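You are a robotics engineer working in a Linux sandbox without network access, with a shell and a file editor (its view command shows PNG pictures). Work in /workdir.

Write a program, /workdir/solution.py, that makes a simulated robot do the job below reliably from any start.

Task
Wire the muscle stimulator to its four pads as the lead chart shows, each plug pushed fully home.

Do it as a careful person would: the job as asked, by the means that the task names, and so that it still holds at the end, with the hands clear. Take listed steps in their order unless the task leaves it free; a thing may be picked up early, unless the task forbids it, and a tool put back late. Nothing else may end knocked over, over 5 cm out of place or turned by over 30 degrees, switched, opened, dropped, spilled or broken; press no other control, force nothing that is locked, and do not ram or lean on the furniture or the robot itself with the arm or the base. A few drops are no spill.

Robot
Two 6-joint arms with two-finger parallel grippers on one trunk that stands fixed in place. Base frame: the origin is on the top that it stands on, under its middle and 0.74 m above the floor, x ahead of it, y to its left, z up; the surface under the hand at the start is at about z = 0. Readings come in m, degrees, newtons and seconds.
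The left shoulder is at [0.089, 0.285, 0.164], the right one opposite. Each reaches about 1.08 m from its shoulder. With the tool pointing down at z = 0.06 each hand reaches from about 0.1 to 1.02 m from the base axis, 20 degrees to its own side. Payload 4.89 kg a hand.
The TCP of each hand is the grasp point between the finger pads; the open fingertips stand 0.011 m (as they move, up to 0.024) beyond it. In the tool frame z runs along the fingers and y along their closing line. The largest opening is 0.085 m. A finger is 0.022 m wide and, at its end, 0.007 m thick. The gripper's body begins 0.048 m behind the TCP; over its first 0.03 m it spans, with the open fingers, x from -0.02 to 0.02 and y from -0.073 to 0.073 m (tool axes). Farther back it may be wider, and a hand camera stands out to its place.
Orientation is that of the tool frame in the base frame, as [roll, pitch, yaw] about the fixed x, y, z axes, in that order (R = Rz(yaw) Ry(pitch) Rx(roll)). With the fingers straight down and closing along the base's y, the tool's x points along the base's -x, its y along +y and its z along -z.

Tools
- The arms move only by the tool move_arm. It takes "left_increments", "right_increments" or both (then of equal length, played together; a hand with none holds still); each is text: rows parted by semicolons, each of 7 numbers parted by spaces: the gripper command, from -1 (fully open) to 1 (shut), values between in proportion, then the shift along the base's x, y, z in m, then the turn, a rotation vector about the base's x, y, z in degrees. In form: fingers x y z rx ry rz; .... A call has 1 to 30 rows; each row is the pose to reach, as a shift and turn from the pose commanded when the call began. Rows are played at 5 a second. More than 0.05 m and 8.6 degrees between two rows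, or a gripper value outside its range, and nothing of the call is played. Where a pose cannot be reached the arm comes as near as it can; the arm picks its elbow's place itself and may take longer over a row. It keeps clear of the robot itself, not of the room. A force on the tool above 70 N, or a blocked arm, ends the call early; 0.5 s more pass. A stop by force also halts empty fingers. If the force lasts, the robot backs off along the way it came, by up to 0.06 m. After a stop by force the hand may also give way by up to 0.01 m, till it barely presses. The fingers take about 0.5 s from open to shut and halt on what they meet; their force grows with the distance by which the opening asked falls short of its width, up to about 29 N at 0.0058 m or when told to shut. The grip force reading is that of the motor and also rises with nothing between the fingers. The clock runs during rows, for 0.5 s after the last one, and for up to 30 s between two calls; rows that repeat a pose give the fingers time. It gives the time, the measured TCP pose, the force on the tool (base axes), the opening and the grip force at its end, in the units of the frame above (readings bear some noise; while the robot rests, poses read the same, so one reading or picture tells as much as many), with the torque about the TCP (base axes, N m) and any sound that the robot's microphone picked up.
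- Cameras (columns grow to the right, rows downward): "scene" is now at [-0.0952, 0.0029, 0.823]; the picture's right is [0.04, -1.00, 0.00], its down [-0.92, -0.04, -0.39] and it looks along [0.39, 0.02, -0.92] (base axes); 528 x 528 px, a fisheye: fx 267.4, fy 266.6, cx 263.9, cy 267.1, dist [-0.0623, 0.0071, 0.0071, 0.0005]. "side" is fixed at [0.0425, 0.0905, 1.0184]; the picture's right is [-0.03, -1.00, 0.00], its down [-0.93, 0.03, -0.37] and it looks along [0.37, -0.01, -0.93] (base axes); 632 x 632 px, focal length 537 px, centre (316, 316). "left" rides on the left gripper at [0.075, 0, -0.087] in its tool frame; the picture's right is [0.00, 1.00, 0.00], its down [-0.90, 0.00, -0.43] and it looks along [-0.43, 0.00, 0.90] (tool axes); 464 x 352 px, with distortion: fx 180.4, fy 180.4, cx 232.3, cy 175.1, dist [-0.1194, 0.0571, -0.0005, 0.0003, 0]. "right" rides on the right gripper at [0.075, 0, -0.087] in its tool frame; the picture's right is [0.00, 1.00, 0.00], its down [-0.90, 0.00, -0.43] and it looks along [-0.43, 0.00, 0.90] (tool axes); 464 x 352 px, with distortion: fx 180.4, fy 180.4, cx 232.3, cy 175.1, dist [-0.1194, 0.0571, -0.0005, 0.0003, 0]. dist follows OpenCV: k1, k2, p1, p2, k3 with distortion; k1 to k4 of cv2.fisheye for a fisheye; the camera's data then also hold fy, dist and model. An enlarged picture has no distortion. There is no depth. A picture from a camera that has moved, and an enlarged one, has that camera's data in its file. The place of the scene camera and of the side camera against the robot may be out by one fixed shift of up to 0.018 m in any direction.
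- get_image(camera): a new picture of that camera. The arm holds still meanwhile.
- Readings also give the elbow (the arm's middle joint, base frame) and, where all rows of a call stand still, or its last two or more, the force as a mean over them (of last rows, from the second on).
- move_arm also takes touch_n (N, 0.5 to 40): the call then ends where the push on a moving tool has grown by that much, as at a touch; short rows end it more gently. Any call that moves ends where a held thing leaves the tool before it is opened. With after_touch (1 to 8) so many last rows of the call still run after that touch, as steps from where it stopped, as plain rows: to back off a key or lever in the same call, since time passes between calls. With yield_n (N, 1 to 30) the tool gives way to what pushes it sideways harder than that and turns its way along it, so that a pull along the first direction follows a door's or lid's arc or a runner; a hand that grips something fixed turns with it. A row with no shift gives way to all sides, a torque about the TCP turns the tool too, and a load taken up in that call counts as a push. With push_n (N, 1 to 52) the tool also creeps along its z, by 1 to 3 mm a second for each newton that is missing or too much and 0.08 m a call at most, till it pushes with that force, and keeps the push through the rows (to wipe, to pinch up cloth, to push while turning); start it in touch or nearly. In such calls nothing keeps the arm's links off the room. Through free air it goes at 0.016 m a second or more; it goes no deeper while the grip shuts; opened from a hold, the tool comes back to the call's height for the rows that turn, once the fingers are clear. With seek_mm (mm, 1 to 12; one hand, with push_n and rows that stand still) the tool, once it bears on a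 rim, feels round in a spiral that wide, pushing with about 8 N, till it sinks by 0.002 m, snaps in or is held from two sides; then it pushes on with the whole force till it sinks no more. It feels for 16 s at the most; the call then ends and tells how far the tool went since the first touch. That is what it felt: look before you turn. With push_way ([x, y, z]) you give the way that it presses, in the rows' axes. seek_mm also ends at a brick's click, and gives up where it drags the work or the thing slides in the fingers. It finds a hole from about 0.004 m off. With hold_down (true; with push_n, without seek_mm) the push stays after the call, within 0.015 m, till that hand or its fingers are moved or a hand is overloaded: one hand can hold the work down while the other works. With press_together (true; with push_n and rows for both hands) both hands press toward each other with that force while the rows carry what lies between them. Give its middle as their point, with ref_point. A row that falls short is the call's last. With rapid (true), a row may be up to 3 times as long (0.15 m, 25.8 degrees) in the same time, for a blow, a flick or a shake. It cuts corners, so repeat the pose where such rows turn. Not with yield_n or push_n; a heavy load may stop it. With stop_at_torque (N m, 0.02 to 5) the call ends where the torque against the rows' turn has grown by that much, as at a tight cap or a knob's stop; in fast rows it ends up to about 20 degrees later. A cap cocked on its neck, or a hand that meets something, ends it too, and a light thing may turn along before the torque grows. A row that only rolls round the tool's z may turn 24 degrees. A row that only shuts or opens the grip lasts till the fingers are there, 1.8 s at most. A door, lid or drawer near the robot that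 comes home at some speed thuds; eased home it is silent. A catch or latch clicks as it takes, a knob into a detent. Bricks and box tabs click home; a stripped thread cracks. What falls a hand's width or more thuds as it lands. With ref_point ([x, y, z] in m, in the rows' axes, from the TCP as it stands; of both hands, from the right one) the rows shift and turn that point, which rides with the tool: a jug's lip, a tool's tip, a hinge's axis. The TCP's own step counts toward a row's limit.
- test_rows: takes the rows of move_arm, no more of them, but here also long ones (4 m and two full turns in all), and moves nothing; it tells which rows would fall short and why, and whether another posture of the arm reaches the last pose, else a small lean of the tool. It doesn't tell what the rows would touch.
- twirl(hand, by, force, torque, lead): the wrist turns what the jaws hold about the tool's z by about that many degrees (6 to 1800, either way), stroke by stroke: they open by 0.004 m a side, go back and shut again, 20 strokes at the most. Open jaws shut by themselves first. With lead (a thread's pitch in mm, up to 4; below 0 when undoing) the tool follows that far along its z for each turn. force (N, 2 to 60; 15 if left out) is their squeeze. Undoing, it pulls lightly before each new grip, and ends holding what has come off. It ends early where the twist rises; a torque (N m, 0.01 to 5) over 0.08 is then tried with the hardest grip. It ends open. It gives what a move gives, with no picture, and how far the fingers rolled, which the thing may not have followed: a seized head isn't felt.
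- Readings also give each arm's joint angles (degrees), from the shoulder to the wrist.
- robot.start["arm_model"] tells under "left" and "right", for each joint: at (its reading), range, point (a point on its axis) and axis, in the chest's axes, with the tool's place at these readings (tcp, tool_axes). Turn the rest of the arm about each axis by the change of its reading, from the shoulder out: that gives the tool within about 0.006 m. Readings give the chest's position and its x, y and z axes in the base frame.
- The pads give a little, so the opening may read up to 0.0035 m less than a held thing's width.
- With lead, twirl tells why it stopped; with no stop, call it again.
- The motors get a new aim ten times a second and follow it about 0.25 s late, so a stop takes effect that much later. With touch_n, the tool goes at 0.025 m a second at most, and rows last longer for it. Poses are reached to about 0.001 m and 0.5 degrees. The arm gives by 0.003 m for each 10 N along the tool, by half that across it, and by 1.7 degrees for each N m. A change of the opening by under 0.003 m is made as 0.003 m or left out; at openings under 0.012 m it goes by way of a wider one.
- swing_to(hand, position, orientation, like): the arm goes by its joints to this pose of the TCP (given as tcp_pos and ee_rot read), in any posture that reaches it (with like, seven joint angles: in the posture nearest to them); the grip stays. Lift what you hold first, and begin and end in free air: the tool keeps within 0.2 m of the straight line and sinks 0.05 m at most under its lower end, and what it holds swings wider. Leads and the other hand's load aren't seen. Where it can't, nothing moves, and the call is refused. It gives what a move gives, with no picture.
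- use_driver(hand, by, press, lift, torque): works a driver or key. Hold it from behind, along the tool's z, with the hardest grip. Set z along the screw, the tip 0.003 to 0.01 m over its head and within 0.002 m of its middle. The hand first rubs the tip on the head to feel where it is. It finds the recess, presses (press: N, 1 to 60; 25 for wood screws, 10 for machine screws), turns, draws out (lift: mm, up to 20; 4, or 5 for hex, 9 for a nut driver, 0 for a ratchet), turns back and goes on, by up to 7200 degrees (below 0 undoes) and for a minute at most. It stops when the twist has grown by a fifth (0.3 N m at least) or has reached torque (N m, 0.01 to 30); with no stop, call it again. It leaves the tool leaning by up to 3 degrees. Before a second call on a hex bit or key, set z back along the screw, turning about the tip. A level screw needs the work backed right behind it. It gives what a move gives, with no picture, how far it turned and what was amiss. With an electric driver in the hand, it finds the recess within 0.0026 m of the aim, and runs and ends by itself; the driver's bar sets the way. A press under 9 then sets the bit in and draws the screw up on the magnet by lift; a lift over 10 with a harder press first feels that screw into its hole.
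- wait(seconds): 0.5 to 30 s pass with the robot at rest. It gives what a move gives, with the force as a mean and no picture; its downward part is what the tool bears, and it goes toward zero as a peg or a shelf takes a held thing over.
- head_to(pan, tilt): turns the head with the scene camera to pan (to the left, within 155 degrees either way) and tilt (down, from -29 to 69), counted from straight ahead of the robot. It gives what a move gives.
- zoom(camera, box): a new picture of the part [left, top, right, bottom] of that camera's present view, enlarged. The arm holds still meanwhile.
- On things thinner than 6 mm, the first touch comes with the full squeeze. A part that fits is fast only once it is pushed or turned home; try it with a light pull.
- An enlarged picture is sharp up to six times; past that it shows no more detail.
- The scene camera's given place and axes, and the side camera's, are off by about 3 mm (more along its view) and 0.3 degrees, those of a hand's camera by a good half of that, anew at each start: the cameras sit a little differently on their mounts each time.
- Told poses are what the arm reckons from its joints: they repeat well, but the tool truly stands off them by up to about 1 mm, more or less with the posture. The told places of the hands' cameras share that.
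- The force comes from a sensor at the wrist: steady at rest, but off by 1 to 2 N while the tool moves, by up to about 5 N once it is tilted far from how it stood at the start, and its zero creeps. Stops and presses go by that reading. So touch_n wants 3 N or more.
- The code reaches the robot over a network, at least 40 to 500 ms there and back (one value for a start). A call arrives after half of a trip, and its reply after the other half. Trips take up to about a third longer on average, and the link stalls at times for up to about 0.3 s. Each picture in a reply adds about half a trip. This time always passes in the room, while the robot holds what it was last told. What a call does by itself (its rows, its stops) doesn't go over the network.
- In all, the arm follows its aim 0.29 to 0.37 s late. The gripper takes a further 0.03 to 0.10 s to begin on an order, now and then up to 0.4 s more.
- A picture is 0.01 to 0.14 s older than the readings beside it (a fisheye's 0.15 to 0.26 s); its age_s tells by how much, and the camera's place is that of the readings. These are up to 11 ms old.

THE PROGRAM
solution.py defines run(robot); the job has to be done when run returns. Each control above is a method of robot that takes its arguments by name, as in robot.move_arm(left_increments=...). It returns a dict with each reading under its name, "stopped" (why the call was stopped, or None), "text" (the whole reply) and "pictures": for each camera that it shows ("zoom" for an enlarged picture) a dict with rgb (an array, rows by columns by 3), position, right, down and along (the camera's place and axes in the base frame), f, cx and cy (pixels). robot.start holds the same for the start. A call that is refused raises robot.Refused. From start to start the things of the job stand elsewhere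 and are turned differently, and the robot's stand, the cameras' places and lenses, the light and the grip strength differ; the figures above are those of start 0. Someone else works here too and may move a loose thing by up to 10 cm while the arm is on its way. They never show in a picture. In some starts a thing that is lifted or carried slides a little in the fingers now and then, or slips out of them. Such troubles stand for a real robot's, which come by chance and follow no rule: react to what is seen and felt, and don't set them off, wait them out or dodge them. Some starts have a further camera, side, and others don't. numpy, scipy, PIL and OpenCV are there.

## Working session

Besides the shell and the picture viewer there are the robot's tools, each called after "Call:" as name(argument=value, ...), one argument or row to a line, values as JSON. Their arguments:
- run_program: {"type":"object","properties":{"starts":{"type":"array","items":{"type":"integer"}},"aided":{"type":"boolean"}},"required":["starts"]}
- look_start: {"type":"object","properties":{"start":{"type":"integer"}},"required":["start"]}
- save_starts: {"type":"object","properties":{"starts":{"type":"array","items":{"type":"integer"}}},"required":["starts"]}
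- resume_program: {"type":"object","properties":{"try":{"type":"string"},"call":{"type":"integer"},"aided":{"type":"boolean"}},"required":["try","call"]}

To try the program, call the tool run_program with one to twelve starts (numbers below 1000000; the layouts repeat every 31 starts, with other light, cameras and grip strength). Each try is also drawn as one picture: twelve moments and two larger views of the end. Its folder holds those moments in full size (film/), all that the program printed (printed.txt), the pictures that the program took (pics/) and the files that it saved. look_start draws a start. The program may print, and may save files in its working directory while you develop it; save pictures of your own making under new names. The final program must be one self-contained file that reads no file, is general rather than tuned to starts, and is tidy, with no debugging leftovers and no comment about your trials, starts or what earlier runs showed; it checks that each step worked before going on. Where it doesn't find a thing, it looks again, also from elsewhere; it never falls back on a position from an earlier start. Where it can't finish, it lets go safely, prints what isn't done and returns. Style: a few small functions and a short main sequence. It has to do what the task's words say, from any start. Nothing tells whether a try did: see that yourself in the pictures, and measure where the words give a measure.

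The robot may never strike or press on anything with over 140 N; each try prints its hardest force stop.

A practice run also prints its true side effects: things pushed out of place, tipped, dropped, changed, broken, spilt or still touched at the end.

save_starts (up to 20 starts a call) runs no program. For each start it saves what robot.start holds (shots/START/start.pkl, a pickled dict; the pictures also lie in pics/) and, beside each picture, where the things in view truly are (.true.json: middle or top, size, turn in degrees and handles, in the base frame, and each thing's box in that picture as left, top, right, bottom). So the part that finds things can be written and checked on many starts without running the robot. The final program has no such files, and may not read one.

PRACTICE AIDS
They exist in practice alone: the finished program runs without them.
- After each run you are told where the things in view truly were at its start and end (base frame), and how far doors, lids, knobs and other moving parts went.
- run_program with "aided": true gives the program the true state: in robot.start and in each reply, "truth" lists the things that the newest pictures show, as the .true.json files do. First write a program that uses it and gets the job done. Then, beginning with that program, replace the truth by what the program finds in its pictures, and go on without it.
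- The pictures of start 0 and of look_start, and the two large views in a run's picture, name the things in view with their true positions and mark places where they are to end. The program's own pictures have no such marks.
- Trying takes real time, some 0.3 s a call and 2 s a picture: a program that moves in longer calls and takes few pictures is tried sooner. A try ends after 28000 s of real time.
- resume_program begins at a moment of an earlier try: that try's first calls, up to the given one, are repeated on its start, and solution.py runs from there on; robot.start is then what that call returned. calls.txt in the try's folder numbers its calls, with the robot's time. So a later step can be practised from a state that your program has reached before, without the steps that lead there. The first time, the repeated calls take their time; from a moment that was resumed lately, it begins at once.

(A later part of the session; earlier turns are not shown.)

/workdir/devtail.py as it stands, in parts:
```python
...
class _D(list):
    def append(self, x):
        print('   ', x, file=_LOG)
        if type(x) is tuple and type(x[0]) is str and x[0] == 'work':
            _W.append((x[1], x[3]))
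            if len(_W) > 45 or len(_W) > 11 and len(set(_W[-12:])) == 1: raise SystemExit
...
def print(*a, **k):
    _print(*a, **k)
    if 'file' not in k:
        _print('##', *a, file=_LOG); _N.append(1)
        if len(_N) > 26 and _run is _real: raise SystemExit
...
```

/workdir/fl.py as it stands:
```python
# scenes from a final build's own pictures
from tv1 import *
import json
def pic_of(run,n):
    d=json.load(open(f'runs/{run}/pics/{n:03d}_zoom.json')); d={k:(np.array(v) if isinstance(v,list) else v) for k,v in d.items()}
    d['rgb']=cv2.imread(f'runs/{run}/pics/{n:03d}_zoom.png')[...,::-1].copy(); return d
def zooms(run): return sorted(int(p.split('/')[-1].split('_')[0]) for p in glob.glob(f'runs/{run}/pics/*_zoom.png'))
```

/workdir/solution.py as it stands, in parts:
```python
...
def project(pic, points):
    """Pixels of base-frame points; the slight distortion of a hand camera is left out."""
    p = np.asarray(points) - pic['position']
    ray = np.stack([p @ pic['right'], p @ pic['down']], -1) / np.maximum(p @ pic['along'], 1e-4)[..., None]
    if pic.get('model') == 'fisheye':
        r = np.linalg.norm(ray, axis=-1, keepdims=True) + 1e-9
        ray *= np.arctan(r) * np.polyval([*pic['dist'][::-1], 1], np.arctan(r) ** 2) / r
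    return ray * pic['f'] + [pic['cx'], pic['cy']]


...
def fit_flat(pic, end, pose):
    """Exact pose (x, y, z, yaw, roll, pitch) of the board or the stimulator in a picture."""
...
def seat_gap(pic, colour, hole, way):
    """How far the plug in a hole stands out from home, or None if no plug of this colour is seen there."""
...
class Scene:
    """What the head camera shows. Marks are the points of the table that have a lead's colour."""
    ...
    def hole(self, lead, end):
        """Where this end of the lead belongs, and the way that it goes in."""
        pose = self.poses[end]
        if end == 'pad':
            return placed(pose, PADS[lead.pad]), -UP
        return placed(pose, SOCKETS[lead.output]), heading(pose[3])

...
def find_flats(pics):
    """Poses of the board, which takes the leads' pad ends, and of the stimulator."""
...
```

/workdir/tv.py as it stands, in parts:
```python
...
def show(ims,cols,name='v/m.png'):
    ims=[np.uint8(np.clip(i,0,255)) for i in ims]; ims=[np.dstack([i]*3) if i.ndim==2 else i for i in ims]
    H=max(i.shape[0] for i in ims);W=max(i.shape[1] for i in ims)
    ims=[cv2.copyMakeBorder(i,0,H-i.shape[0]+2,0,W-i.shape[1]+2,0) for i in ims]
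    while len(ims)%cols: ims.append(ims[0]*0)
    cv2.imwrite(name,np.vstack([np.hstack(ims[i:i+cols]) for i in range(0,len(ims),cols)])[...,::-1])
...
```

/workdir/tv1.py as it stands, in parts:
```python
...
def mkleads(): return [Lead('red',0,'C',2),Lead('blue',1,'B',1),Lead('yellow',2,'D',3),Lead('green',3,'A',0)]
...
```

Call:
run_program(
  starts=[401,404,407,410,413,416,419,422,425,428,431,434],
)

```text
start 401: the program ran to its end; ended at 1123 s after 528 calls; force stops 1, the hardest at 70 N; side effects: none; picture: runs/066_start401/film.png
truly, at the start (base frame, m): red lead middle [0.317, -0.026, 0.002]; red plug middle [0.174, -0.069, 0.006], turned -64.0 degrees; red plug middle [0.194, -0.111, 0.006], turned -64.0 degrees; blue lead middle [0.431, -0.217, 0.002]; blue plug middle [0.283, -0.198, 0.006], turned -88.0 degrees; blue plug middle [0.285, -0.244, 0.006], turned -88.0 degrees; yellow lead middle [0.273, 0.613, 0.002]; yellow plug middle [0.134, 0.558, 0.006], turned -60.0 degrees; yellow plug middle [0.158, 0.518, 0.006], turned -60.0 degrees; green lead middle [0.355, 0.462, 0.002]; green plug middle [0.216, 0.408, 0.006], turned -60.0 degrees; green plug middle [0.239, 0.369, 0.006], turned -60.0 degrees; lead chart middle [0.617, 0.175, 0.089], turned -93.0 degrees; clear tube middle [0.345, -0.325, 0.064], turned 180.0 degrees; pad board middle [0.184, 0.182, 0.014], turned -125.0 degrees; muscle stimulator middle [0.4, 0.31, 0.037], turned -83.0 degrees
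truly, at the end (base frame, m): red lead middle [0.181, 0.267, 0.04]; red plug middle [0.325, 0.366, 0.036], turned 98.0 degrees; red plug middle [0.181, 0.205, 0.04], turned 0.0 degrees; blue lead middle [0.235, 0.224, 0.044]; blue plug middle [0.193, 0.089, 0.04], turned -33.0 degrees; blue plug middle [0.331, 0.323, 0.036], turned -83.0 degrees; yellow lead middle [0.241, 0.191, 0.047]; yellow plug middle [0.336, 0.279, 0.036], turned -82.0 degrees; yellow plug middle [0.132, 0.13, 0.04], turned -4.0 degrees; green lead middle [0.261, 0.131, 0.054]; green plug middle [0.342, 0.236, 0.036], turned 97.0 degrees; green plug middle [0.243, 0.164, 0.04], turned -62.0 degrees

start 404: the program ran to its end; ended at 1207 s after 565 calls; force stops 1, the hardest at 70 N; side effects: none; picture: runs/066_start404/film.png
truly, at the start (base frame, m): red lead middle [0.443, 0.005, 0.002]; red plug middle [0.294, 0.0, 0.006], turned -79.0 degrees; red plug middle [0.303, -0.045, 0.006], turned -79.0 degrees; blue lead middle [0.286, -0.086, 0.002]; blue plug middle [0.136, -0.079, 0.006], turned -84.0 degrees; blue plug middle [0.142, -0.125, 0.006], turned -84.0 degrees; yellow lead middle [0.248, 0.668, 0.002]; yellow plug middle [0.109, 0.613, 0.006], turned -60.0 degrees; yellow plug middle [0.133, 0.573, 0.006], turned -60.0 degrees; green lead middle [0.38, 0.563, 0.002]; green plug middle [0.238, 0.594, 0.006], turned -102.0 degrees; green plug middle [0.229, 0.55, 0.006], turned -102.0 degrees; lead chart middle [0.548, 0.214, 0.089], turned -82.0 degrees; pad board middle [0.329, 0.163, 0.014], turned -85.0 degrees; clear tube middle [0.345, -0.225, 0.064], turned 180.0 degrees; muscle stimulator middle [0.369, 0.42, 0.037], turned -80.0 degrees
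truly, at the end (base frame, m): red lead middle [0.304, 0.369, 0.062]; red plug middle [0.287, 0.205, 0.04], turned -45.0 degrees; red plug middle [0.295, 0.473, 0.036], turned 99.0 degrees; blue lead middle [0.262, 0.244, 0.027]; blue plug middle [0.302, 0.429, 0.036], turned -81.0 degrees; yellow lead middle [0.219, 0.222, 0.034]; yellow plug middle [0.296, 0.115, 0.04], turned 172.0 degrees; yellow plug middle [0.308, 0.386, 0.036], turned -81.0 degrees; green lead middle [0.378, 0.319, 0.072]; green plug middle [0.315, 0.343, 0.036], turned -81.0 degrees; green plug middle [0.361, 0.211, 0.04], turned -68.0 degrees
red lead: the red plug does not enter its hole
red lead: there is no room to put its plug in

start 407: the program ran to its end; ended at 1419 s after 640 calls; force stops 0; side effects: none; picture: runs/066_start407/film.png
truly, at the start (base frame, m): red lead middle [0.443, 0.045, 0.002]; red plug middle [0.308, 0.108, 0.006], turned -75.0 degrees; red plug middle [0.321, 0.063, 0.006], turned -75.0 degrees; blue lead middle [0.268, -0.032, 0.002]; blue plug middle [0.124, 0.005, 0.006], turned -96.0 degrees; blue plug middle [0.119, -0.041, 0.006], turned -96.0 degrees; yellow lead middle [0.252, 0.603, 0.002]; yellow plug middle [0.125, 0.641, 0.006], turned -122.0 degrees; yellow plug middle [0.101, 0.602, 0.006], turned -122.0 degrees; green lead middle [0.349, 0.539, 0.003]; green plug middle [0.247, 0.505, 0.006], turned -111.0 degrees; green plug middle [0.231, 0.463, 0.006], turned -111.0 degrees; clear tube middle [0.345, -0.225, 0.064], turned 180.0 degrees; lead chart middle [0.586, 0.17, 0.089], turned -94.0 degrees; clear tube middle [0.345, -0.285, 0.064], turned 180.0 degrees; yellow ball middle [0.265, -0.225, 0.017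], turned 180.0 degrees
truly, at the end (base frame, m): red lead middle [0.159, 0.294, 0.072]; red plug middle [0.083, 0.202, 0.04], turned 15.0 degrees; red plug middle [0.289, 0.465, 0.036], turned 103.0 degrees; blue lead middle [0.267, 0.254, 0.035]; blue plug middle [0.18, 0.137, 0.04], turned 176.0 degrees; blue plug middle [0.298, 0.422, 0.036], turned -78.0 degrees; yellow lead middle [0.181, 0.201, 0.043]; yellow plug middle [0.109, 0.116, 0.04], turned -62.0 degrees; yellow plug middle [0.307, 0.379, 0.036], turned 102.0 degrees; green lead middle [0.164, 0.266, 0.043]; green plug middle [0.154, 0.224, 0.04], turned 5.0 degrees; green plug middle [0.316, 0.336, 0.036], turned 101.0 degrees
red lead: a cord lies across its plug
red lead: there is no room to take it

start 410: the program ran to its end; ended at 1211 s after 542 calls; force stops 0; side effects: none; picture: runs/066_start410/film.png
truly, at the start (base frame, m): red lead middle [0.465, 0.011, 0.002]; red plug middle [0.356, 0.012, 0.006], turned -73.0 degrees; red plug middle [0.37, -0.031, 0.006], turned -73.0 degrees; blue lead middle [0.293, -0.109, 0.002]; blue plug middle [0.166, -0.046, 0.006], turned -121.0 degrees; blue plug middle [0.143, -0.086, 0.006], turned -121.0 degrees; yellow lead middle [0.289, 0.583, 0.002]; yellow plug middle [0.168, 0.57, 0.006], turned -111.0 degrees; yellow plug middle [0.152, 0.527, 0.006], turned -111.0 degrees; green lead middle [0.455, 0.596, 0.002]; green plug middle [0.308, 0.573, 0.006], turned -73.0 degrees; green plug middle [0.321, 0.53, 0.006], turned -73.0 degrees; lead chart middle [0.575, 0.093, 0.089], turned -89.0 degrees; clear tube middle [0.345, -0.225, 0.064], turned 180.0 degrees; pad board middle [0.229, 0.149, 0.014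], turned -94.0 degrees; clear tube middle [0.345, -0.285, 0.064], turned 180.0 degrees
truly, at the end (base frame, m): red lead middle [0.208, 0.309, 0.043]; red plug middle [0.27, 0.453, 0.036], turned 91.0 degrees; red plug middle [0.195, 0.196, 0.04], turned 58.0 degrees; blue lead middle [0.274, 0.266, 0.06]; blue plug middle [0.261, 0.1, 0.04], turned -84.0 degrees; blue plug middle [0.27, 0.409, 0.036], turned -89.0 degrees; yellow lead middle [0.163, 0.22, 0.025]; yellow plug middle [0.187, 0.106, 0.04], turned -99.0 degrees; yellow plug middle [0.271, 0.365, 0.036], turned 91.0 degrees; green lead middle [0.308, 0.283, 0.074]; green plug middle [0.271, 0.321, 0.036], turned -90.0 degrees; green plug middle [0.268, 0.19, 0.04], turned -50.0 degrees

start 413: the program ran to its end; ended at 1112 s after 532 calls; force stops 0; side effects: none; picture: runs/066_start413/film.png
truly, at the start (base frame, m): red lead middle [0.502, -0.214, 0.002]; red plug middle [0.353, -0.201, 0.006], turned -86.0 degrees; red plug middle [0.357, -0.247, 0.006], turned -86.0 degrees; blue lead middle [0.463, -0.289, 0.002]; blue plug middle [0.314, -0.283, 0.006], turned -84.0 degrees; blue plug middle [0.319, -0.328, 0.006], turned -84.0 degrees; yellow lead middle [0.398, 0.402, 0.002]; yellow plug middle [0.279, 0.493, 0.006], turned -119.0 degrees; yellow plug middle [0.257, 0.453, 0.006], turned -119.0 degrees; green lead middle [0.268, 0.283, 0.002]; green plug middle [0.12, 0.299, 0.006], turned -87.0 degrees; green plug middle [0.122, 0.252, 0.006], turned -87.0 degrees; lead chart middle [0.578, 0.022, 0.089], turned -72.0 degrees; muscle stimulator middle [0.37, 0.191, 0.038], turned -96.0 degrees
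truly, at the end (base frame, m): red lead middle [0.151, 0.18, 0.029]; red plug middle [0.171, 0.036, 0.04], turned 8.0 degrees; red plug middle [0.31, 0.261, 0.036], turned 84.0 degrees; blue lead middle [0.234, 0.097, 0.049]; blue plug middle [0.306, 0.218, 0.036], turned 84.0 degrees; blue plug middle [0.243, -0.056, 0.04], turned -124.0 degrees; yellow lead middle [0.153, 0.085, 0.06]; yellow plug middle [0.169, -0.054, 0.04], turned 174.0 degrees; yellow plug middle [0.302, 0.174, 0.036], turned 84.0 degrees; green lead middle [0.184, 0.136, 0.043]; green plug middle [0.297, 0.13, 0.036], turned -96.0 degrees; green plug middle [0.245, 0.034, 0.04], turned 64.0 degrees
red lead: there is no room for the hand
green lead: a cord lies across its plug

start 416: the program ran to its end; ended at 900 s after 429 calls; force stops 0; side effects: none; picture: runs/066_start416/film.png
truly, at the start (base frame, m): red lead middle [0.284, 0.053, 0.003]; red plug middle [0.151, 0.12, 0.006], turned -107.0 degrees; red plug middle [0.137, 0.075, 0.006], turned -107.0 degrees; blue lead middle [0.352, 0.022, 0.002]; blue plug middle [0.207, 0.057, 0.006], turned -95.0 degrees; blue plug middle [0.203, 0.011, 0.006], turned -95.0 degrees; yellow lead middle [0.257, 0.631, 0.004]; yellow plug middle [0.121, 0.688, 0.006], turned -105.0 degrees; yellow plug middle [0.11, 0.643, 0.006], turned -105.0 degrees; green lead middle [0.407, 0.706, 0.002]; green plug middle [0.273, 0.64, 0.006], turned -55.0 degrees; green plug middle [0.299, 0.603, 0.006], turned -55.0 degrees; clear tube middle [0.345, -0.175, 0.064], turned 180.0 degrees; clear tube middle [0.345, -0.235, 0.064], turned 180.0 degrees; muscle stimulator middle [0.361, 0.46, 0.037], turned -87.0 degrees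; yellow ball middle [0.265, -0.175, 0.017], turned 180.0 degrees
truly, at the end (base frame, m): red lead middle [0.291, 0.385, 0.061]; red plug middle [0.246, 0.272, 0.04], turned -45.0 degrees; red plug middle [0.293, 0.522, 0.036], turned 92.0 degrees; blue lead middle [0.319, 0.336, 0.067]; blue plug middle [0.323, 0.184, 0.04], turned 147.0 degrees; blue plug middle [0.295, 0.478, 0.036], turned -88.0 degrees; yellow lead middle [0.31, 0.309, 0.06]; yellow plug middle [0.25, 0.182, 0.04], turned -94.0 degrees; yellow plug middle [0.293, 0.435, 0.036], turned 94.0 degrees; green lead middle [0.281, 0.399, 0.042]; green plug middle [0.32, 0.275, 0.04], turned -16.0 degrees; green plug middle [0.298, 0.39, 0.036], turned -88.0 degrees

start 419: the program ran to its end; ended at 1395 s after 703 calls; force stops 0; side effects: none; picture: runs/066_start419/film.png
truly, at the start (base frame, m): red lead middle [0.299, 0.023, 0.002]; red plug middle [0.147, 0.016, 0.006], turned -60.0 degrees; red plug middle [0.17, -0.024, 0.006], turned -60.0 degrees; blue lead middle [0.346, -0.136, 0.002]; blue plug middle [0.209, -0.106, 0.006], turned -109.0 degrees; blue plug middle [0.194, -0.15, 0.006], turned -109.0 degrees; yellow lead middle [0.286, 0.632, 0.002]; yellow plug middle [0.147, 0.576, 0.006], turned -59.0 degrees; yellow plug middle [0.171, 0.537, 0.006], turned -59.0 degrees; green lead middle [0.292, 0.54, 0.002]; green plug middle [0.154, 0.484, 0.006], turned -59.0 degrees; green plug middle [0.177, 0.445, 0.006], turned -59.0 degrees; lead chart middle [0.505, 0.253, 0.089], turned -102.0 degrees; pad board middle [0.305, 0.16, 0.014], turned -90.0 degrees; clear tube middle [0.345, -0.225, 0.064], turned 180.0 degrees; muscle stimulator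 middle [0.328, 0.389, 0.037], turned -94.0 degrees
truly, at the end (base frame, m): red lead middle [0.232, 0.314, 0.045]; red plug middle [0.268, 0.2, 0.04], turned 106.0 degrees; red plug middle [0.276, 0.46, 0.036], turned -96.0 degrees; blue lead middle [0.318, 0.264, 0.059]; blue plug middle [0.343, 0.111, 0.04], turned -82.0 degrees; blue plug middle [0.271, 0.416, 0.036], turned 83.0 degrees; yellow lead middle [0.264, 0.247, 0.053]; yellow plug middle [0.269, 0.111, 0.04], turned 99.0 degrees; yellow plug middle [0.265, 0.373, 0.036], turned -97.0 degrees; green lead middle [0.294, 0.215, 0.027]; green plug middle [0.342, 0.201, 0.04], turned 114.0 degrees; green plug middle [0.26, 0.329, 0.036], turned 84.0 degrees
blue lead: the blue plug does not enter its hole

start 422: the program ran to its end; ended at 1318 s after 544 calls; force stops 0; side effects: none; picture: runs/066_start422/film.png
truly, at the start (base frame, m): red lead middle [0.379, -0.03, 0.002]; red plug middle [0.232, -0.051, 0.006], turned -73.0 degrees; red plug middle [0.245, -0.095, 0.006], turned -73.0 degrees; blue lead middle [0.229, -0.163, 0.002]; blue plug middle [0.084, -0.127, 0.006], turned -95.0 degrees; blue plug middle [0.081, -0.173, 0.006], turned -95.0 degrees; yellow lead middle [0.464, 0.561, 0.002]; yellow plug middle [0.327, 0.62, 0.006], turned -104.0 degrees; yellow plug middle [0.315, 0.575, 0.006], turned -104.0 degrees; green lead middle [0.354, 0.493, 0.002]; green plug middle [0.225, 0.499, 0.006], turned -111.0 degrees; green plug middle [0.209, 0.457, 0.006], turned -111.0 degrees; lead chart middle [0.546, 0.176, 0.089], turned -101.0 degrees; pad board middle [0.23, 0.103, 0.014], turned -99.0 degrees; muscle stimulator middle [0.306, 0.354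, 0.037], turned -90.0 degrees; clear tube middle [0.295, -0.275, 0.064], turned 180.0 degrees
truly, at the end (base frame, m): red lead middle [0.235, 0.306, 0.063]; red plug middle [0.291, 0.423, 0.036], turned 84.0 degrees; red plug middle [0.201, 0.154, 0.04], turned 142.0 degrees; blue lead middle [0.285, 0.216, 0.066]; blue plug middle [0.259, 0.053, 0.04], turned 172.0 degrees; blue plug middle [0.285, 0.38, 0.036], turned -97.0 degrees; yellow lead middle [0.163, 0.215, 0.03]; yellow plug middle [0.186, 0.065, 0.04], turned -109.0 degrees; yellow plug middle [0.28, 0.336, 0.036], turned -97.0 degrees; green lead middle [0.328, 0.185, 0.034]; green plug middle [0.274, 0.142, 0.04], turned -75.0 degrees; green plug middle [0.274, 0.292, 0.036], turned 83.0 degrees
red lead: another cord lies between the fingers
red lead: a cord lies across its plug
red lead: the red lead is not where it was
red lead: the red lead is not where it was
green lead: something lies in the way of the fingers

start 425: the program ran to its end; ended at 849 s after 421 calls; force stops 1, the hardest at 70 N; side effects: none; picture: runs/066_start425/film.png
truly, at the start (base frame, m): red lead middle [0.32, 0.054, 0.002]; red plug middle [0.177, 0.096, 0.006], turned -97.0 degrees; red plug middle [0.171, 0.05, 0.006], turned -97.0 degrees; blue lead middle [0.444, -0.043, 0.002]; blue plug middle [0.295, -0.047, 0.006], turned -80.0 degrees; blue plug middle [0.303, -0.093, 0.006], turned -80.0 degrees; yellow lead middle [0.275, 0.653, 0.003]; yellow plug middle [0.144, 0.584, 0.006], turned -73.0 degrees; green lead middle [0.36, 0.661, 0.002]; green plug middle [0.219, 0.612, 0.006], turned -62.0 degrees; green plug middle [0.24, 0.571, 0.006], turned -62.0 degrees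; muscle stimulator middle [0.39, 0.45, 0.037], turned -91.0 degrees; clear tube middle [0.345, -0.175, 0.064], turned 180.0 degrees; pad board middle [0.303, 0.215, 0.014], turned -91.0 degrees; lead chart middle [0.563, 0.266, 0.089], turned -95.0 degrees; clear tube middle [0.345, -0.235, 0.064], turned 180.0 degrees
truly, at the end (base frame, m): red lead middle [0.272, 0.408, 0.027]; red plug middle [0.266, 0.26, 0.04], turned -52.0 degrees; red plug middle [0.327, 0.518, 0.036], turned 88.0 degrees; blue lead middle [0.33, 0.336, 0.063]; blue plug middle [0.34, 0.17, 0.04], turned -73.0 degrees; blue plug middle [0.325, 0.474, 0.036], turned 88.0 degrees; yellow lead middle [0.251, 0.293, 0.046]; yellow plug middle [0.324, 0.43, 0.036], turned -91.0 degrees; green lead middle [0.298, 0.373, 0.025]; green plug middle [0.34, 0.26, 0.04], turned -12.0 degrees; green plug middle [0.322, 0.386, 0.036], turned -92.0 degrees

start 428: the program ran to its end; ended at 1667 s after 725 calls; force stops 0; side effects: none; picture: runs/066_start428/film.png
truly, at the start (base frame, m): red lead middle [0.221, 0.016, 0.002]; red plug middle [0.101, 0.104, 0.006], turned -117.0 degrees; red plug middle [0.08, 0.063, 0.006], turned -117.0 degrees; blue lead middle [0.395, -0.06, 0.003]; blue plug middle [0.282, 0.038, 0.006], turned -122.0 degrees; blue plug middle [0.257, -0.001, 0.006], turned -122.0 degrees; yellow lead middle [0.435, 0.794, 0.002]; yellow plug middle [0.288, 0.767, 0.006], turned -71.0 degrees; yellow plug middle [0.302, 0.73, 0.006], turned -76.0 degrees; green lead middle [0.361, 0.691, 0.002]; green plug middle [0.214, 0.716, 0.006], turned -91.0 degrees; green plug middle [0.213, 0.67, 0.006], turned -91.0 degrees; clear tube middle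 [0.295, -0.125, 0.064], turned 180.0 degrees; clear tube middle [0.295, -0.185, 0.064], turned 180.0 degrees; lead chart middle [0.552, 0.241, 0.089], turned -103.0 degrees; yellow ball middle [0.215, -0.125, 0.017], turned 180.0 degrees
truly, at the end (base frame, m): red lead middle [0.264, 0.419, 0.043]; red plug middle [0.276, 0.569, 0.036], turned 91.0 degrees; red plug middle [0.211, 0.316, 0.04], turned -38.0 degrees; blue lead middle [0.273, 0.393, 0.065]; blue plug middle [0.286, 0.226, 0.04], turned -69.0 degrees; blue plug middle [0.276, 0.525, 0.036], turned -89.0 degrees; yellow lead middle [0.24, 0.402, 0.067]; yellow plug middle [0.212, 0.226, 0.04], turned -68.0 degrees; yellow plug middle [0.276, 0.481, 0.036], turned -90.0 degrees; green lead middle [0.258, 0.436, 0.042]; green plug middle [0.285, 0.316, 0.04], turned 13.0 degrees; green plug middle [0.273, 0.437, 0.036], turned 91.0 degrees
green lead: another cord lies between the fingers
yellow lead: another cord lies between the fingers
green lead: its cord stays by the robot
no lead can be worked on
green lead: its cord stays by the robot
no lead can be worked on
green lead: its cord stays by the robot
no lead can be worked on
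green lead: its cord stays by the robot
no lead can be worked on
green lead: its cord stays by the robot
no lead can be worked on
green lead: its cord stays by the robot
no lead can be worked on
Not done: laying the cords clear of the robot

start 431: the program ran to its end; ended at 1446 s after 704 calls; force stops 0; side effects: none; picture: runs/066_start431/film.png
truly, at the start (base frame, m): red lead middle [0.256, 0.066, 0.002]; red plug middle [0.105, 0.087, 0.006], turned -77.0 degrees; red plug middle [0.116, 0.042, 0.006], turned -77.0 degrees; blue lead middle [0.336, -0.064, 0.002]; blue plug middle [0.204, -0.01, 0.006], turned -117.0 degrees; blue plug middle [0.184, -0.052, 0.006], turned -117.0 degrees; yellow lead middle [0.386, 0.734, 0.002]; yellow plug middle [0.237, 0.751, 0.006], turned -88.0 degrees; yellow plug middle [0.239, 0.705, 0.006], turned -88.0 degrees; green lead middle [0.386, 0.604, 0.002]; green plug middle [0.24, 0.633, 0.006], turned -92.0 degrees; green plug middle [0.238, 0.587, 0.006], turned -92.0 degrees; muscle stimulator middle [0.336, 0.445, 0.037], turned -87.0 degrees; clear tube middle [0.345, -0.175, 0.064], turned 180.0 degrees; pad board middle [0.304, 0.202, 0.014], turned -93.0 degrees; lead chart middle [0.548, 0.302, 0.089], turned -63.0 degrees
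truly, at the end (base frame, m): red lead middle [0.22, 0.29, 0.112]; red plug middle [0.252, 0.259, 0.095], turned 116.0 degrees; red plug middle [0.242, 0.458, 0.036], turned 112.0 degrees; blue lead middle [0.294, 0.297, 0.081]; blue plug middle [0.258, 0.417, 0.036], turned 111.0 degrees; blue plug middle [0.312, 0.165, 0.059], turned 173.0 degrees; yellow lead middle [0.18, 0.215, 0.054]; yellow plug middle [0.239, 0.177, 0.059], turned 103.0 degrees; yellow plug middle [0.273, 0.376, 0.036], turned 108.0 degrees; green lead middle [0.22, 0.261, 0.053]; green plug middle [0.289, 0.335, 0.036], turned 111.0 degrees; green plug middle [0.326, 0.248, 0.092], turned 54.0 degrees
green lead: there is no room for the hand
yellow lead: the yellow plug does not enter its hole
the pad board is not in view
the pad board is not in view
the pad board is not in view
the pad board is not in view
the pad board is not in view
the pad board is not in view
Not done: laying the cords clear of the robot

start 434: the program ran to its end; ended at 927 s after 445 calls; force stops 0; side effects: none; picture: runs/066_start434/film.png
truly, at the start (base frame, m): red lead middle [0.336, -0.224, 0.004]; red plug middle [0.204, -0.156, 0.006], turned -102.0 degrees; red plug middle [0.191, -0.2, 0.006], turned -96.0 degrees; blue lead middle [0.369, -0.201, 0.003]; blue plug middle [0.235, -0.242, 0.006], turned -51.0 degrees; blue plug middle [0.244, -0.296, 0.006], turned -70.0 degrees; yellow lead middle [0.317, 0.358, 0.002]; yellow plug middle [0.168, 0.355, 0.006], turned -79.0 degrees; yellow plug middle [0.176, 0.31, 0.006], turned -79.0 degrees; green lead middle [0.437, 0.443, 0.003]; green plug middle [0.29, 0.415, 0.006], turned -70.0 degrees; green plug middle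 [0.307, 0.37, 0.006], turned -73.0 degrees; lead chart middle [0.585, -0.091, 0.089], turned -85.0 degrees; muscle stimulator middle [0.37, 0.195, 0.037], turned -82.0 degrees; leaflet middle [0.881, -0.23, 0.133], turned 90.0 degrees
truly, at the end (base frame, m): red lead middle [0.207, 0.163, 0.072]; red plug middle [0.169, 0.123, 0.04], turned 16.0 degrees; red plug middle [0.294, 0.251, 0.036], turned 98.0 degrees; blue lead middle [0.256, 0.143, 0.035]; blue plug middle [0.239, 0.029, 0.04], turned 15.0 degrees; blue plug middle [0.3, 0.208, 0.036], turned -82.0 degrees; yellow lead middle [0.166, 0.148, 0.038]; yellow plug middle [0.306, 0.164, 0.036], turned 98.0 degrees; yellow plug middle [0.165, 0.033, 0.04], turned 18.0 degrees; green lead middle [0.274, 0.205, 0.049]; green plug middle [0.243, 0.119, 0.04], turned -4.0 degrees; green plug middle [0.312, 0.12, 0.036], turned 98.0 degrees
```

```bash
cd /workdir && cat > q.py <<'E'
import cv2,glob,numpy as np
ims=[]
for s in (428,431,404,425):
    z=sorted(glob.glob(f'runs/066_start{s}/pics/*_zoom.png'),key=lambda p:int(p.split('/')[-1].split('_')[0]))[-2]
    im=cv2.resize(cv2.imread(z),(750,750),interpolation=cv2.INTER_CUBIC)
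    cv2.putText(im,str(s),(5,25),0,0.8,(0,255,255),2); ims.append(im)
cv2.imwrite('v/m.png',np.vstack([np.hstack(ims[:2]),np.hstack(ims[2:])]))
E
python q.py
```

```text
(no output)
```

View /workdir/v/m.png

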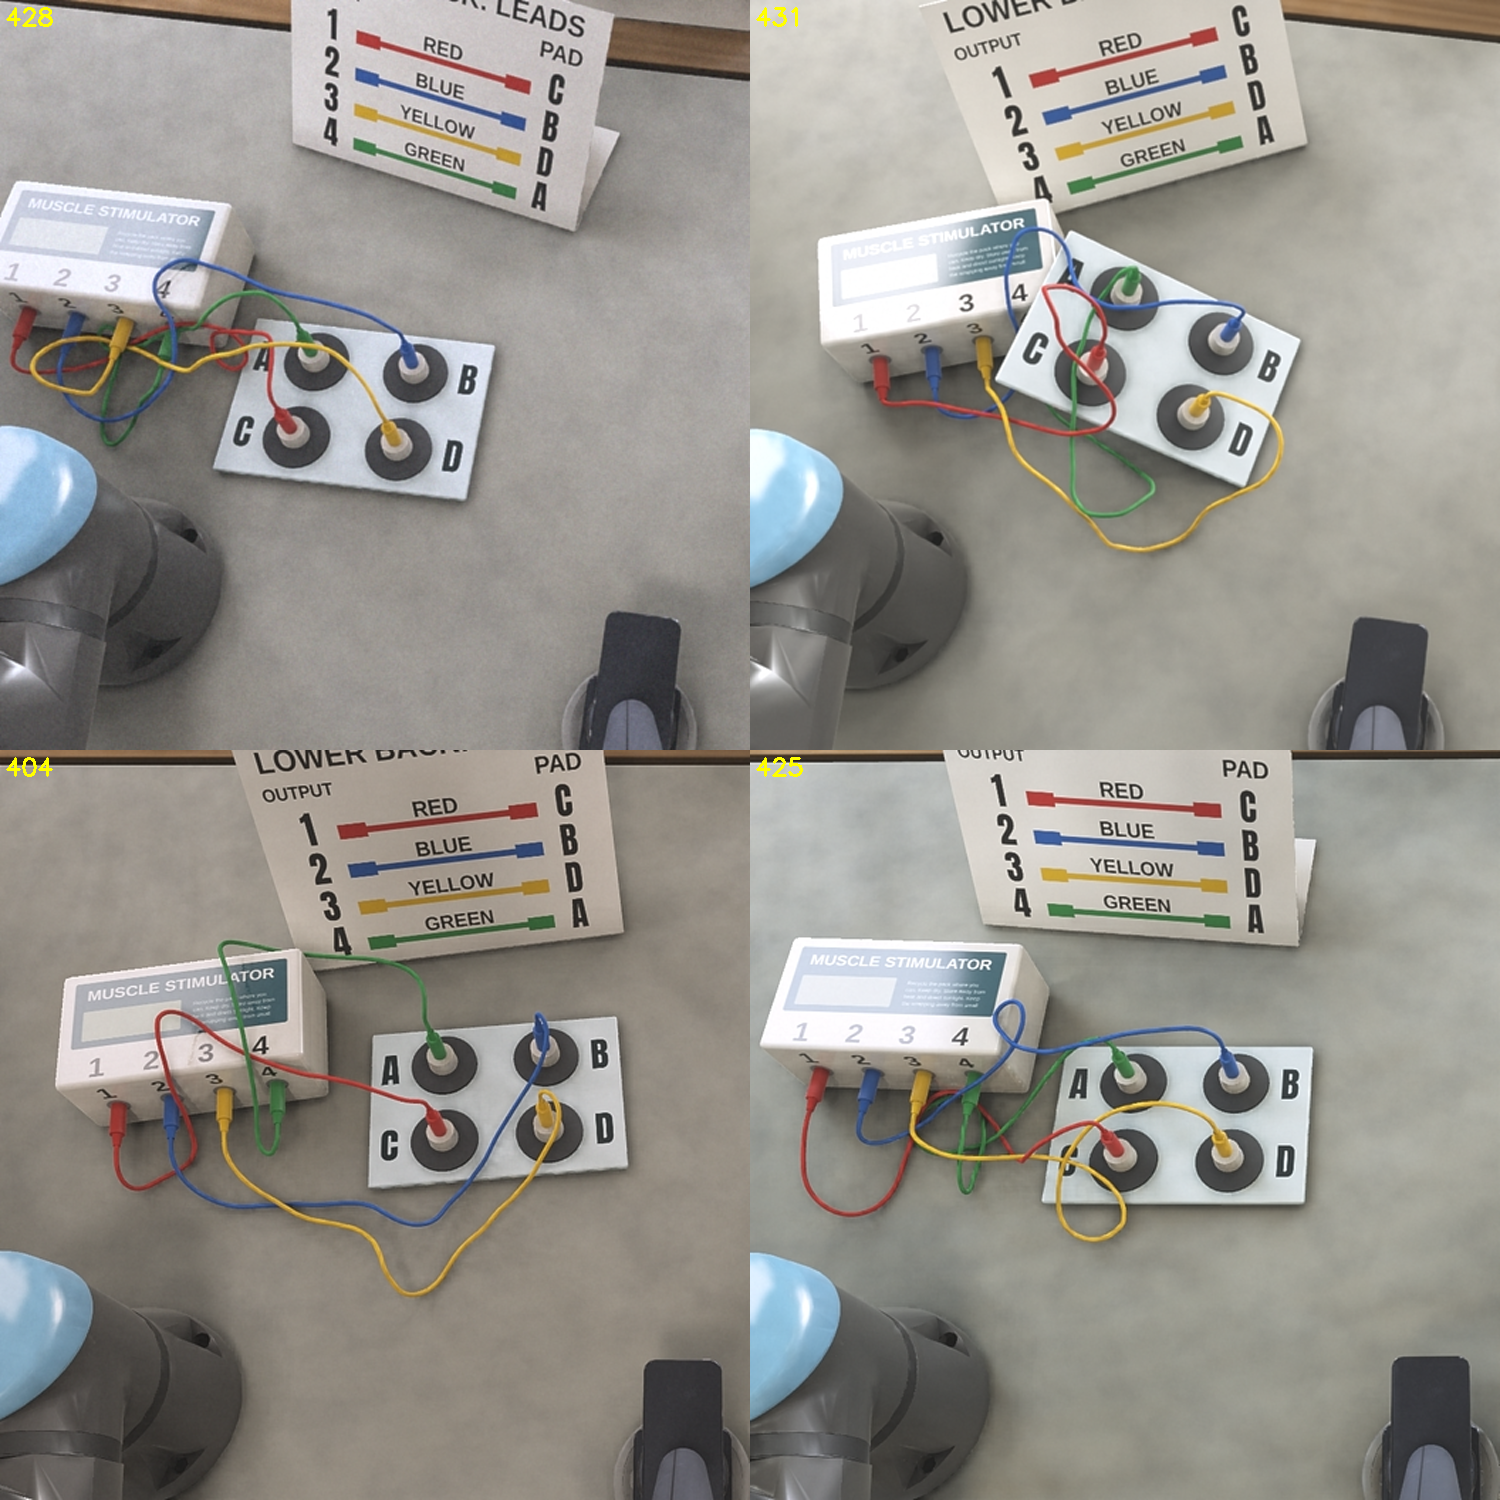

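View /workdir/runs/066_start431/film.png

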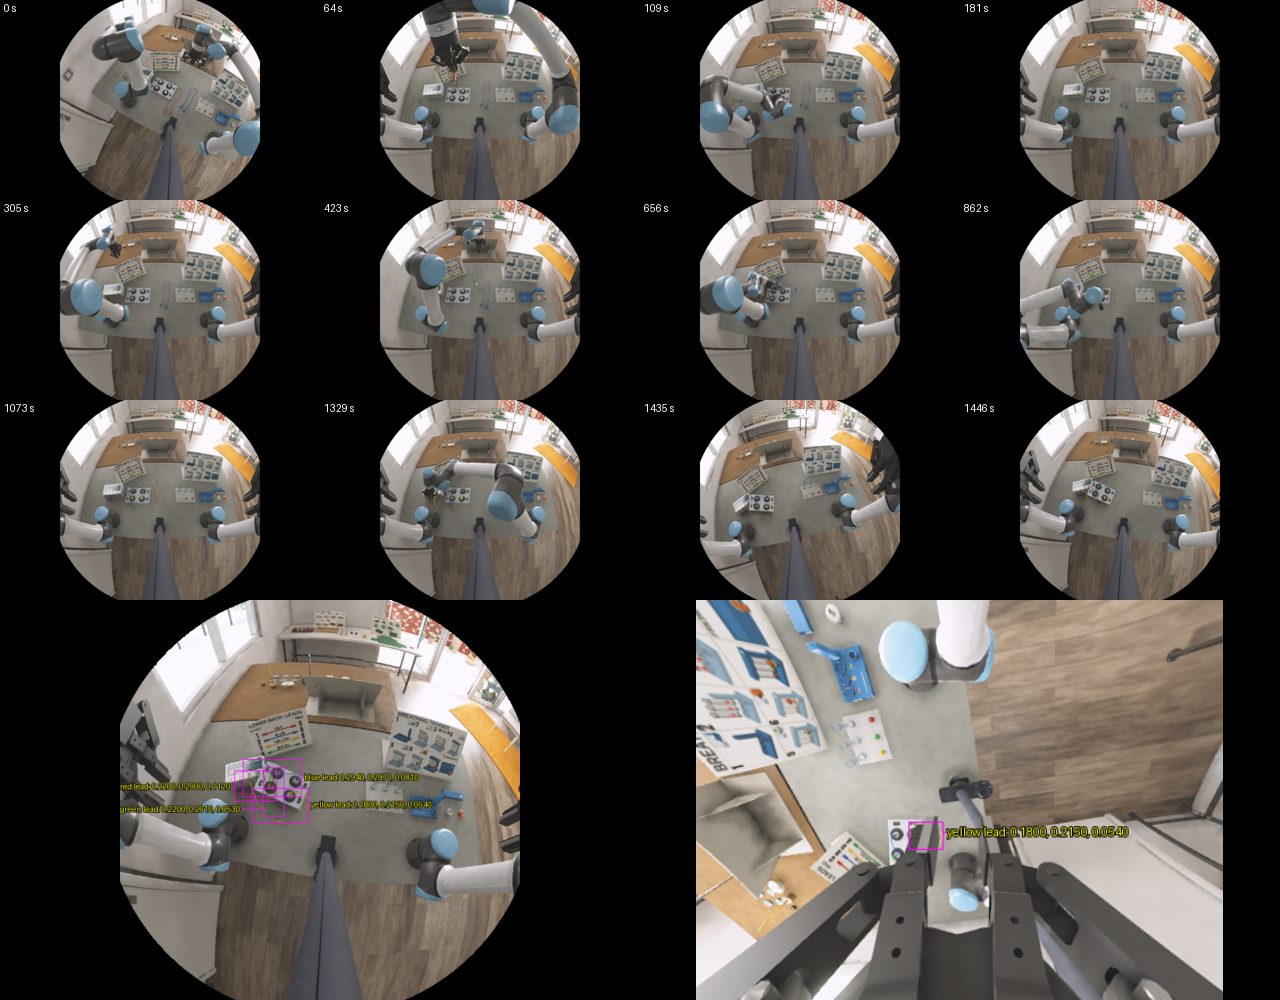

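```bash
cd /workdir && cat > q.py <<'E'
from fl import *
for s in (404,425,428):
    run=f'066_start{s}'; Zs=zooms(run)
    pics=[pic_of(run,n) for n in Zs[-3:]]
    poses=find_flats(pics); pic=pics[1]
    sc=Scene(pic['position'],{},mkleads(),poses); sc.poses['pad']=fit_flat(pic,'pad',poses['pad'])
    print(s,[(l.colour,None if (g:=seat_gap(pic,l.colour,*sc.hole(l,'pad'))) is None else round(float(g)*1000,1)) for l in sc.leads])
run='066_start431'; Zs=zooms(run)
ims=[]
for n in Zs[-30:-15]:
    p=pic_of(run,n); im=cv2.resize(p['rgb'],(380,300)); cv2.putText(im,f"{n} z{p['position'][2]:.2f}",(4,18),0,0.6,(255,255,0),2); ims.append(im)
show(ims,5)
E
python q.py; grep -v -E "zoom|get_image|head_to" runs/066_start431/calls.txt | tail -22 | tr '\n' ';'; grep -l -i "left the tool" runs/066_*/printed.txt; md5sum solution.py final2.py.txt runs/066_start434/solution.py
```

```text
404 [('red', -0.7), ('blue', 0.3), ('yellow', -0.2), ('green', -1.0)]
425 [('red', -0.7), ('blue', 0.3), ('yellow', 0.5), ('green', 0.3)]
428 [('red', -0.7), ('blue', -0.2), ('yellow', 1.3), ('green', -1.5)]
652 1369.4 s move_arm;653 1371.3 s move_arm;654 1376.5 s move_arm;655 1378.5 s move_arm;656 1379.8 s move_arm;657 1381.7 s move_arm;658 1382.7 s move_arm;659 1389.4 s move_arm;660 1395.7 s move_arm;661 1396.8 s move_arm;662 1398.7 s move_arm;663 1401.2 s move_arm;664 1402.7 s move_arm;665 1404.9 s move_arm;666 1406.2 s move_arm;667 1408.1 s move_arm;668 1409.4 s move_arm;669 1411.4 s move_arm;671 1416.2 s move_arm;673 1419.4 s move_arm;675 1424.8 s move_arm;676 1427.7 s move_arm;cf27178c2cd28e87f481d0b644bec7c0  solution.py
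cf27178c2cd28e87f481d0b644bec7c0  final2.py.txt
cf27178c2cd28e87f481d0b644bec7c0  runs/066_start434/solution.py
```

View /workdir/v/m.png

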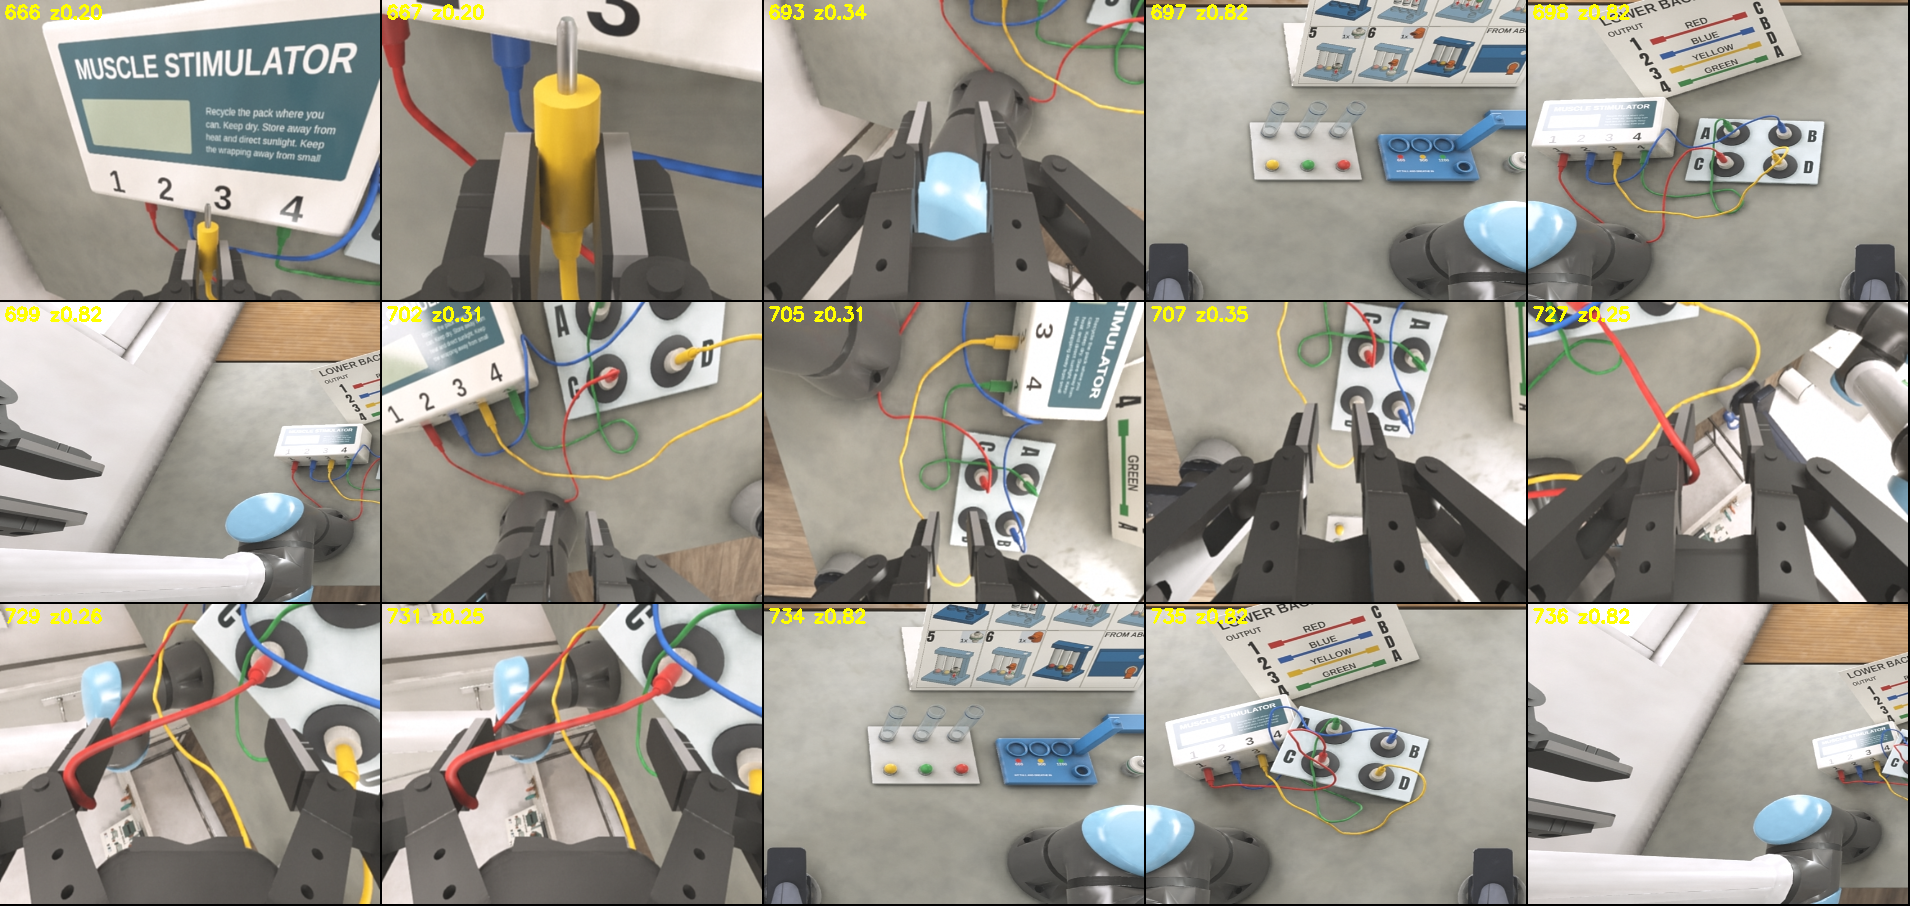

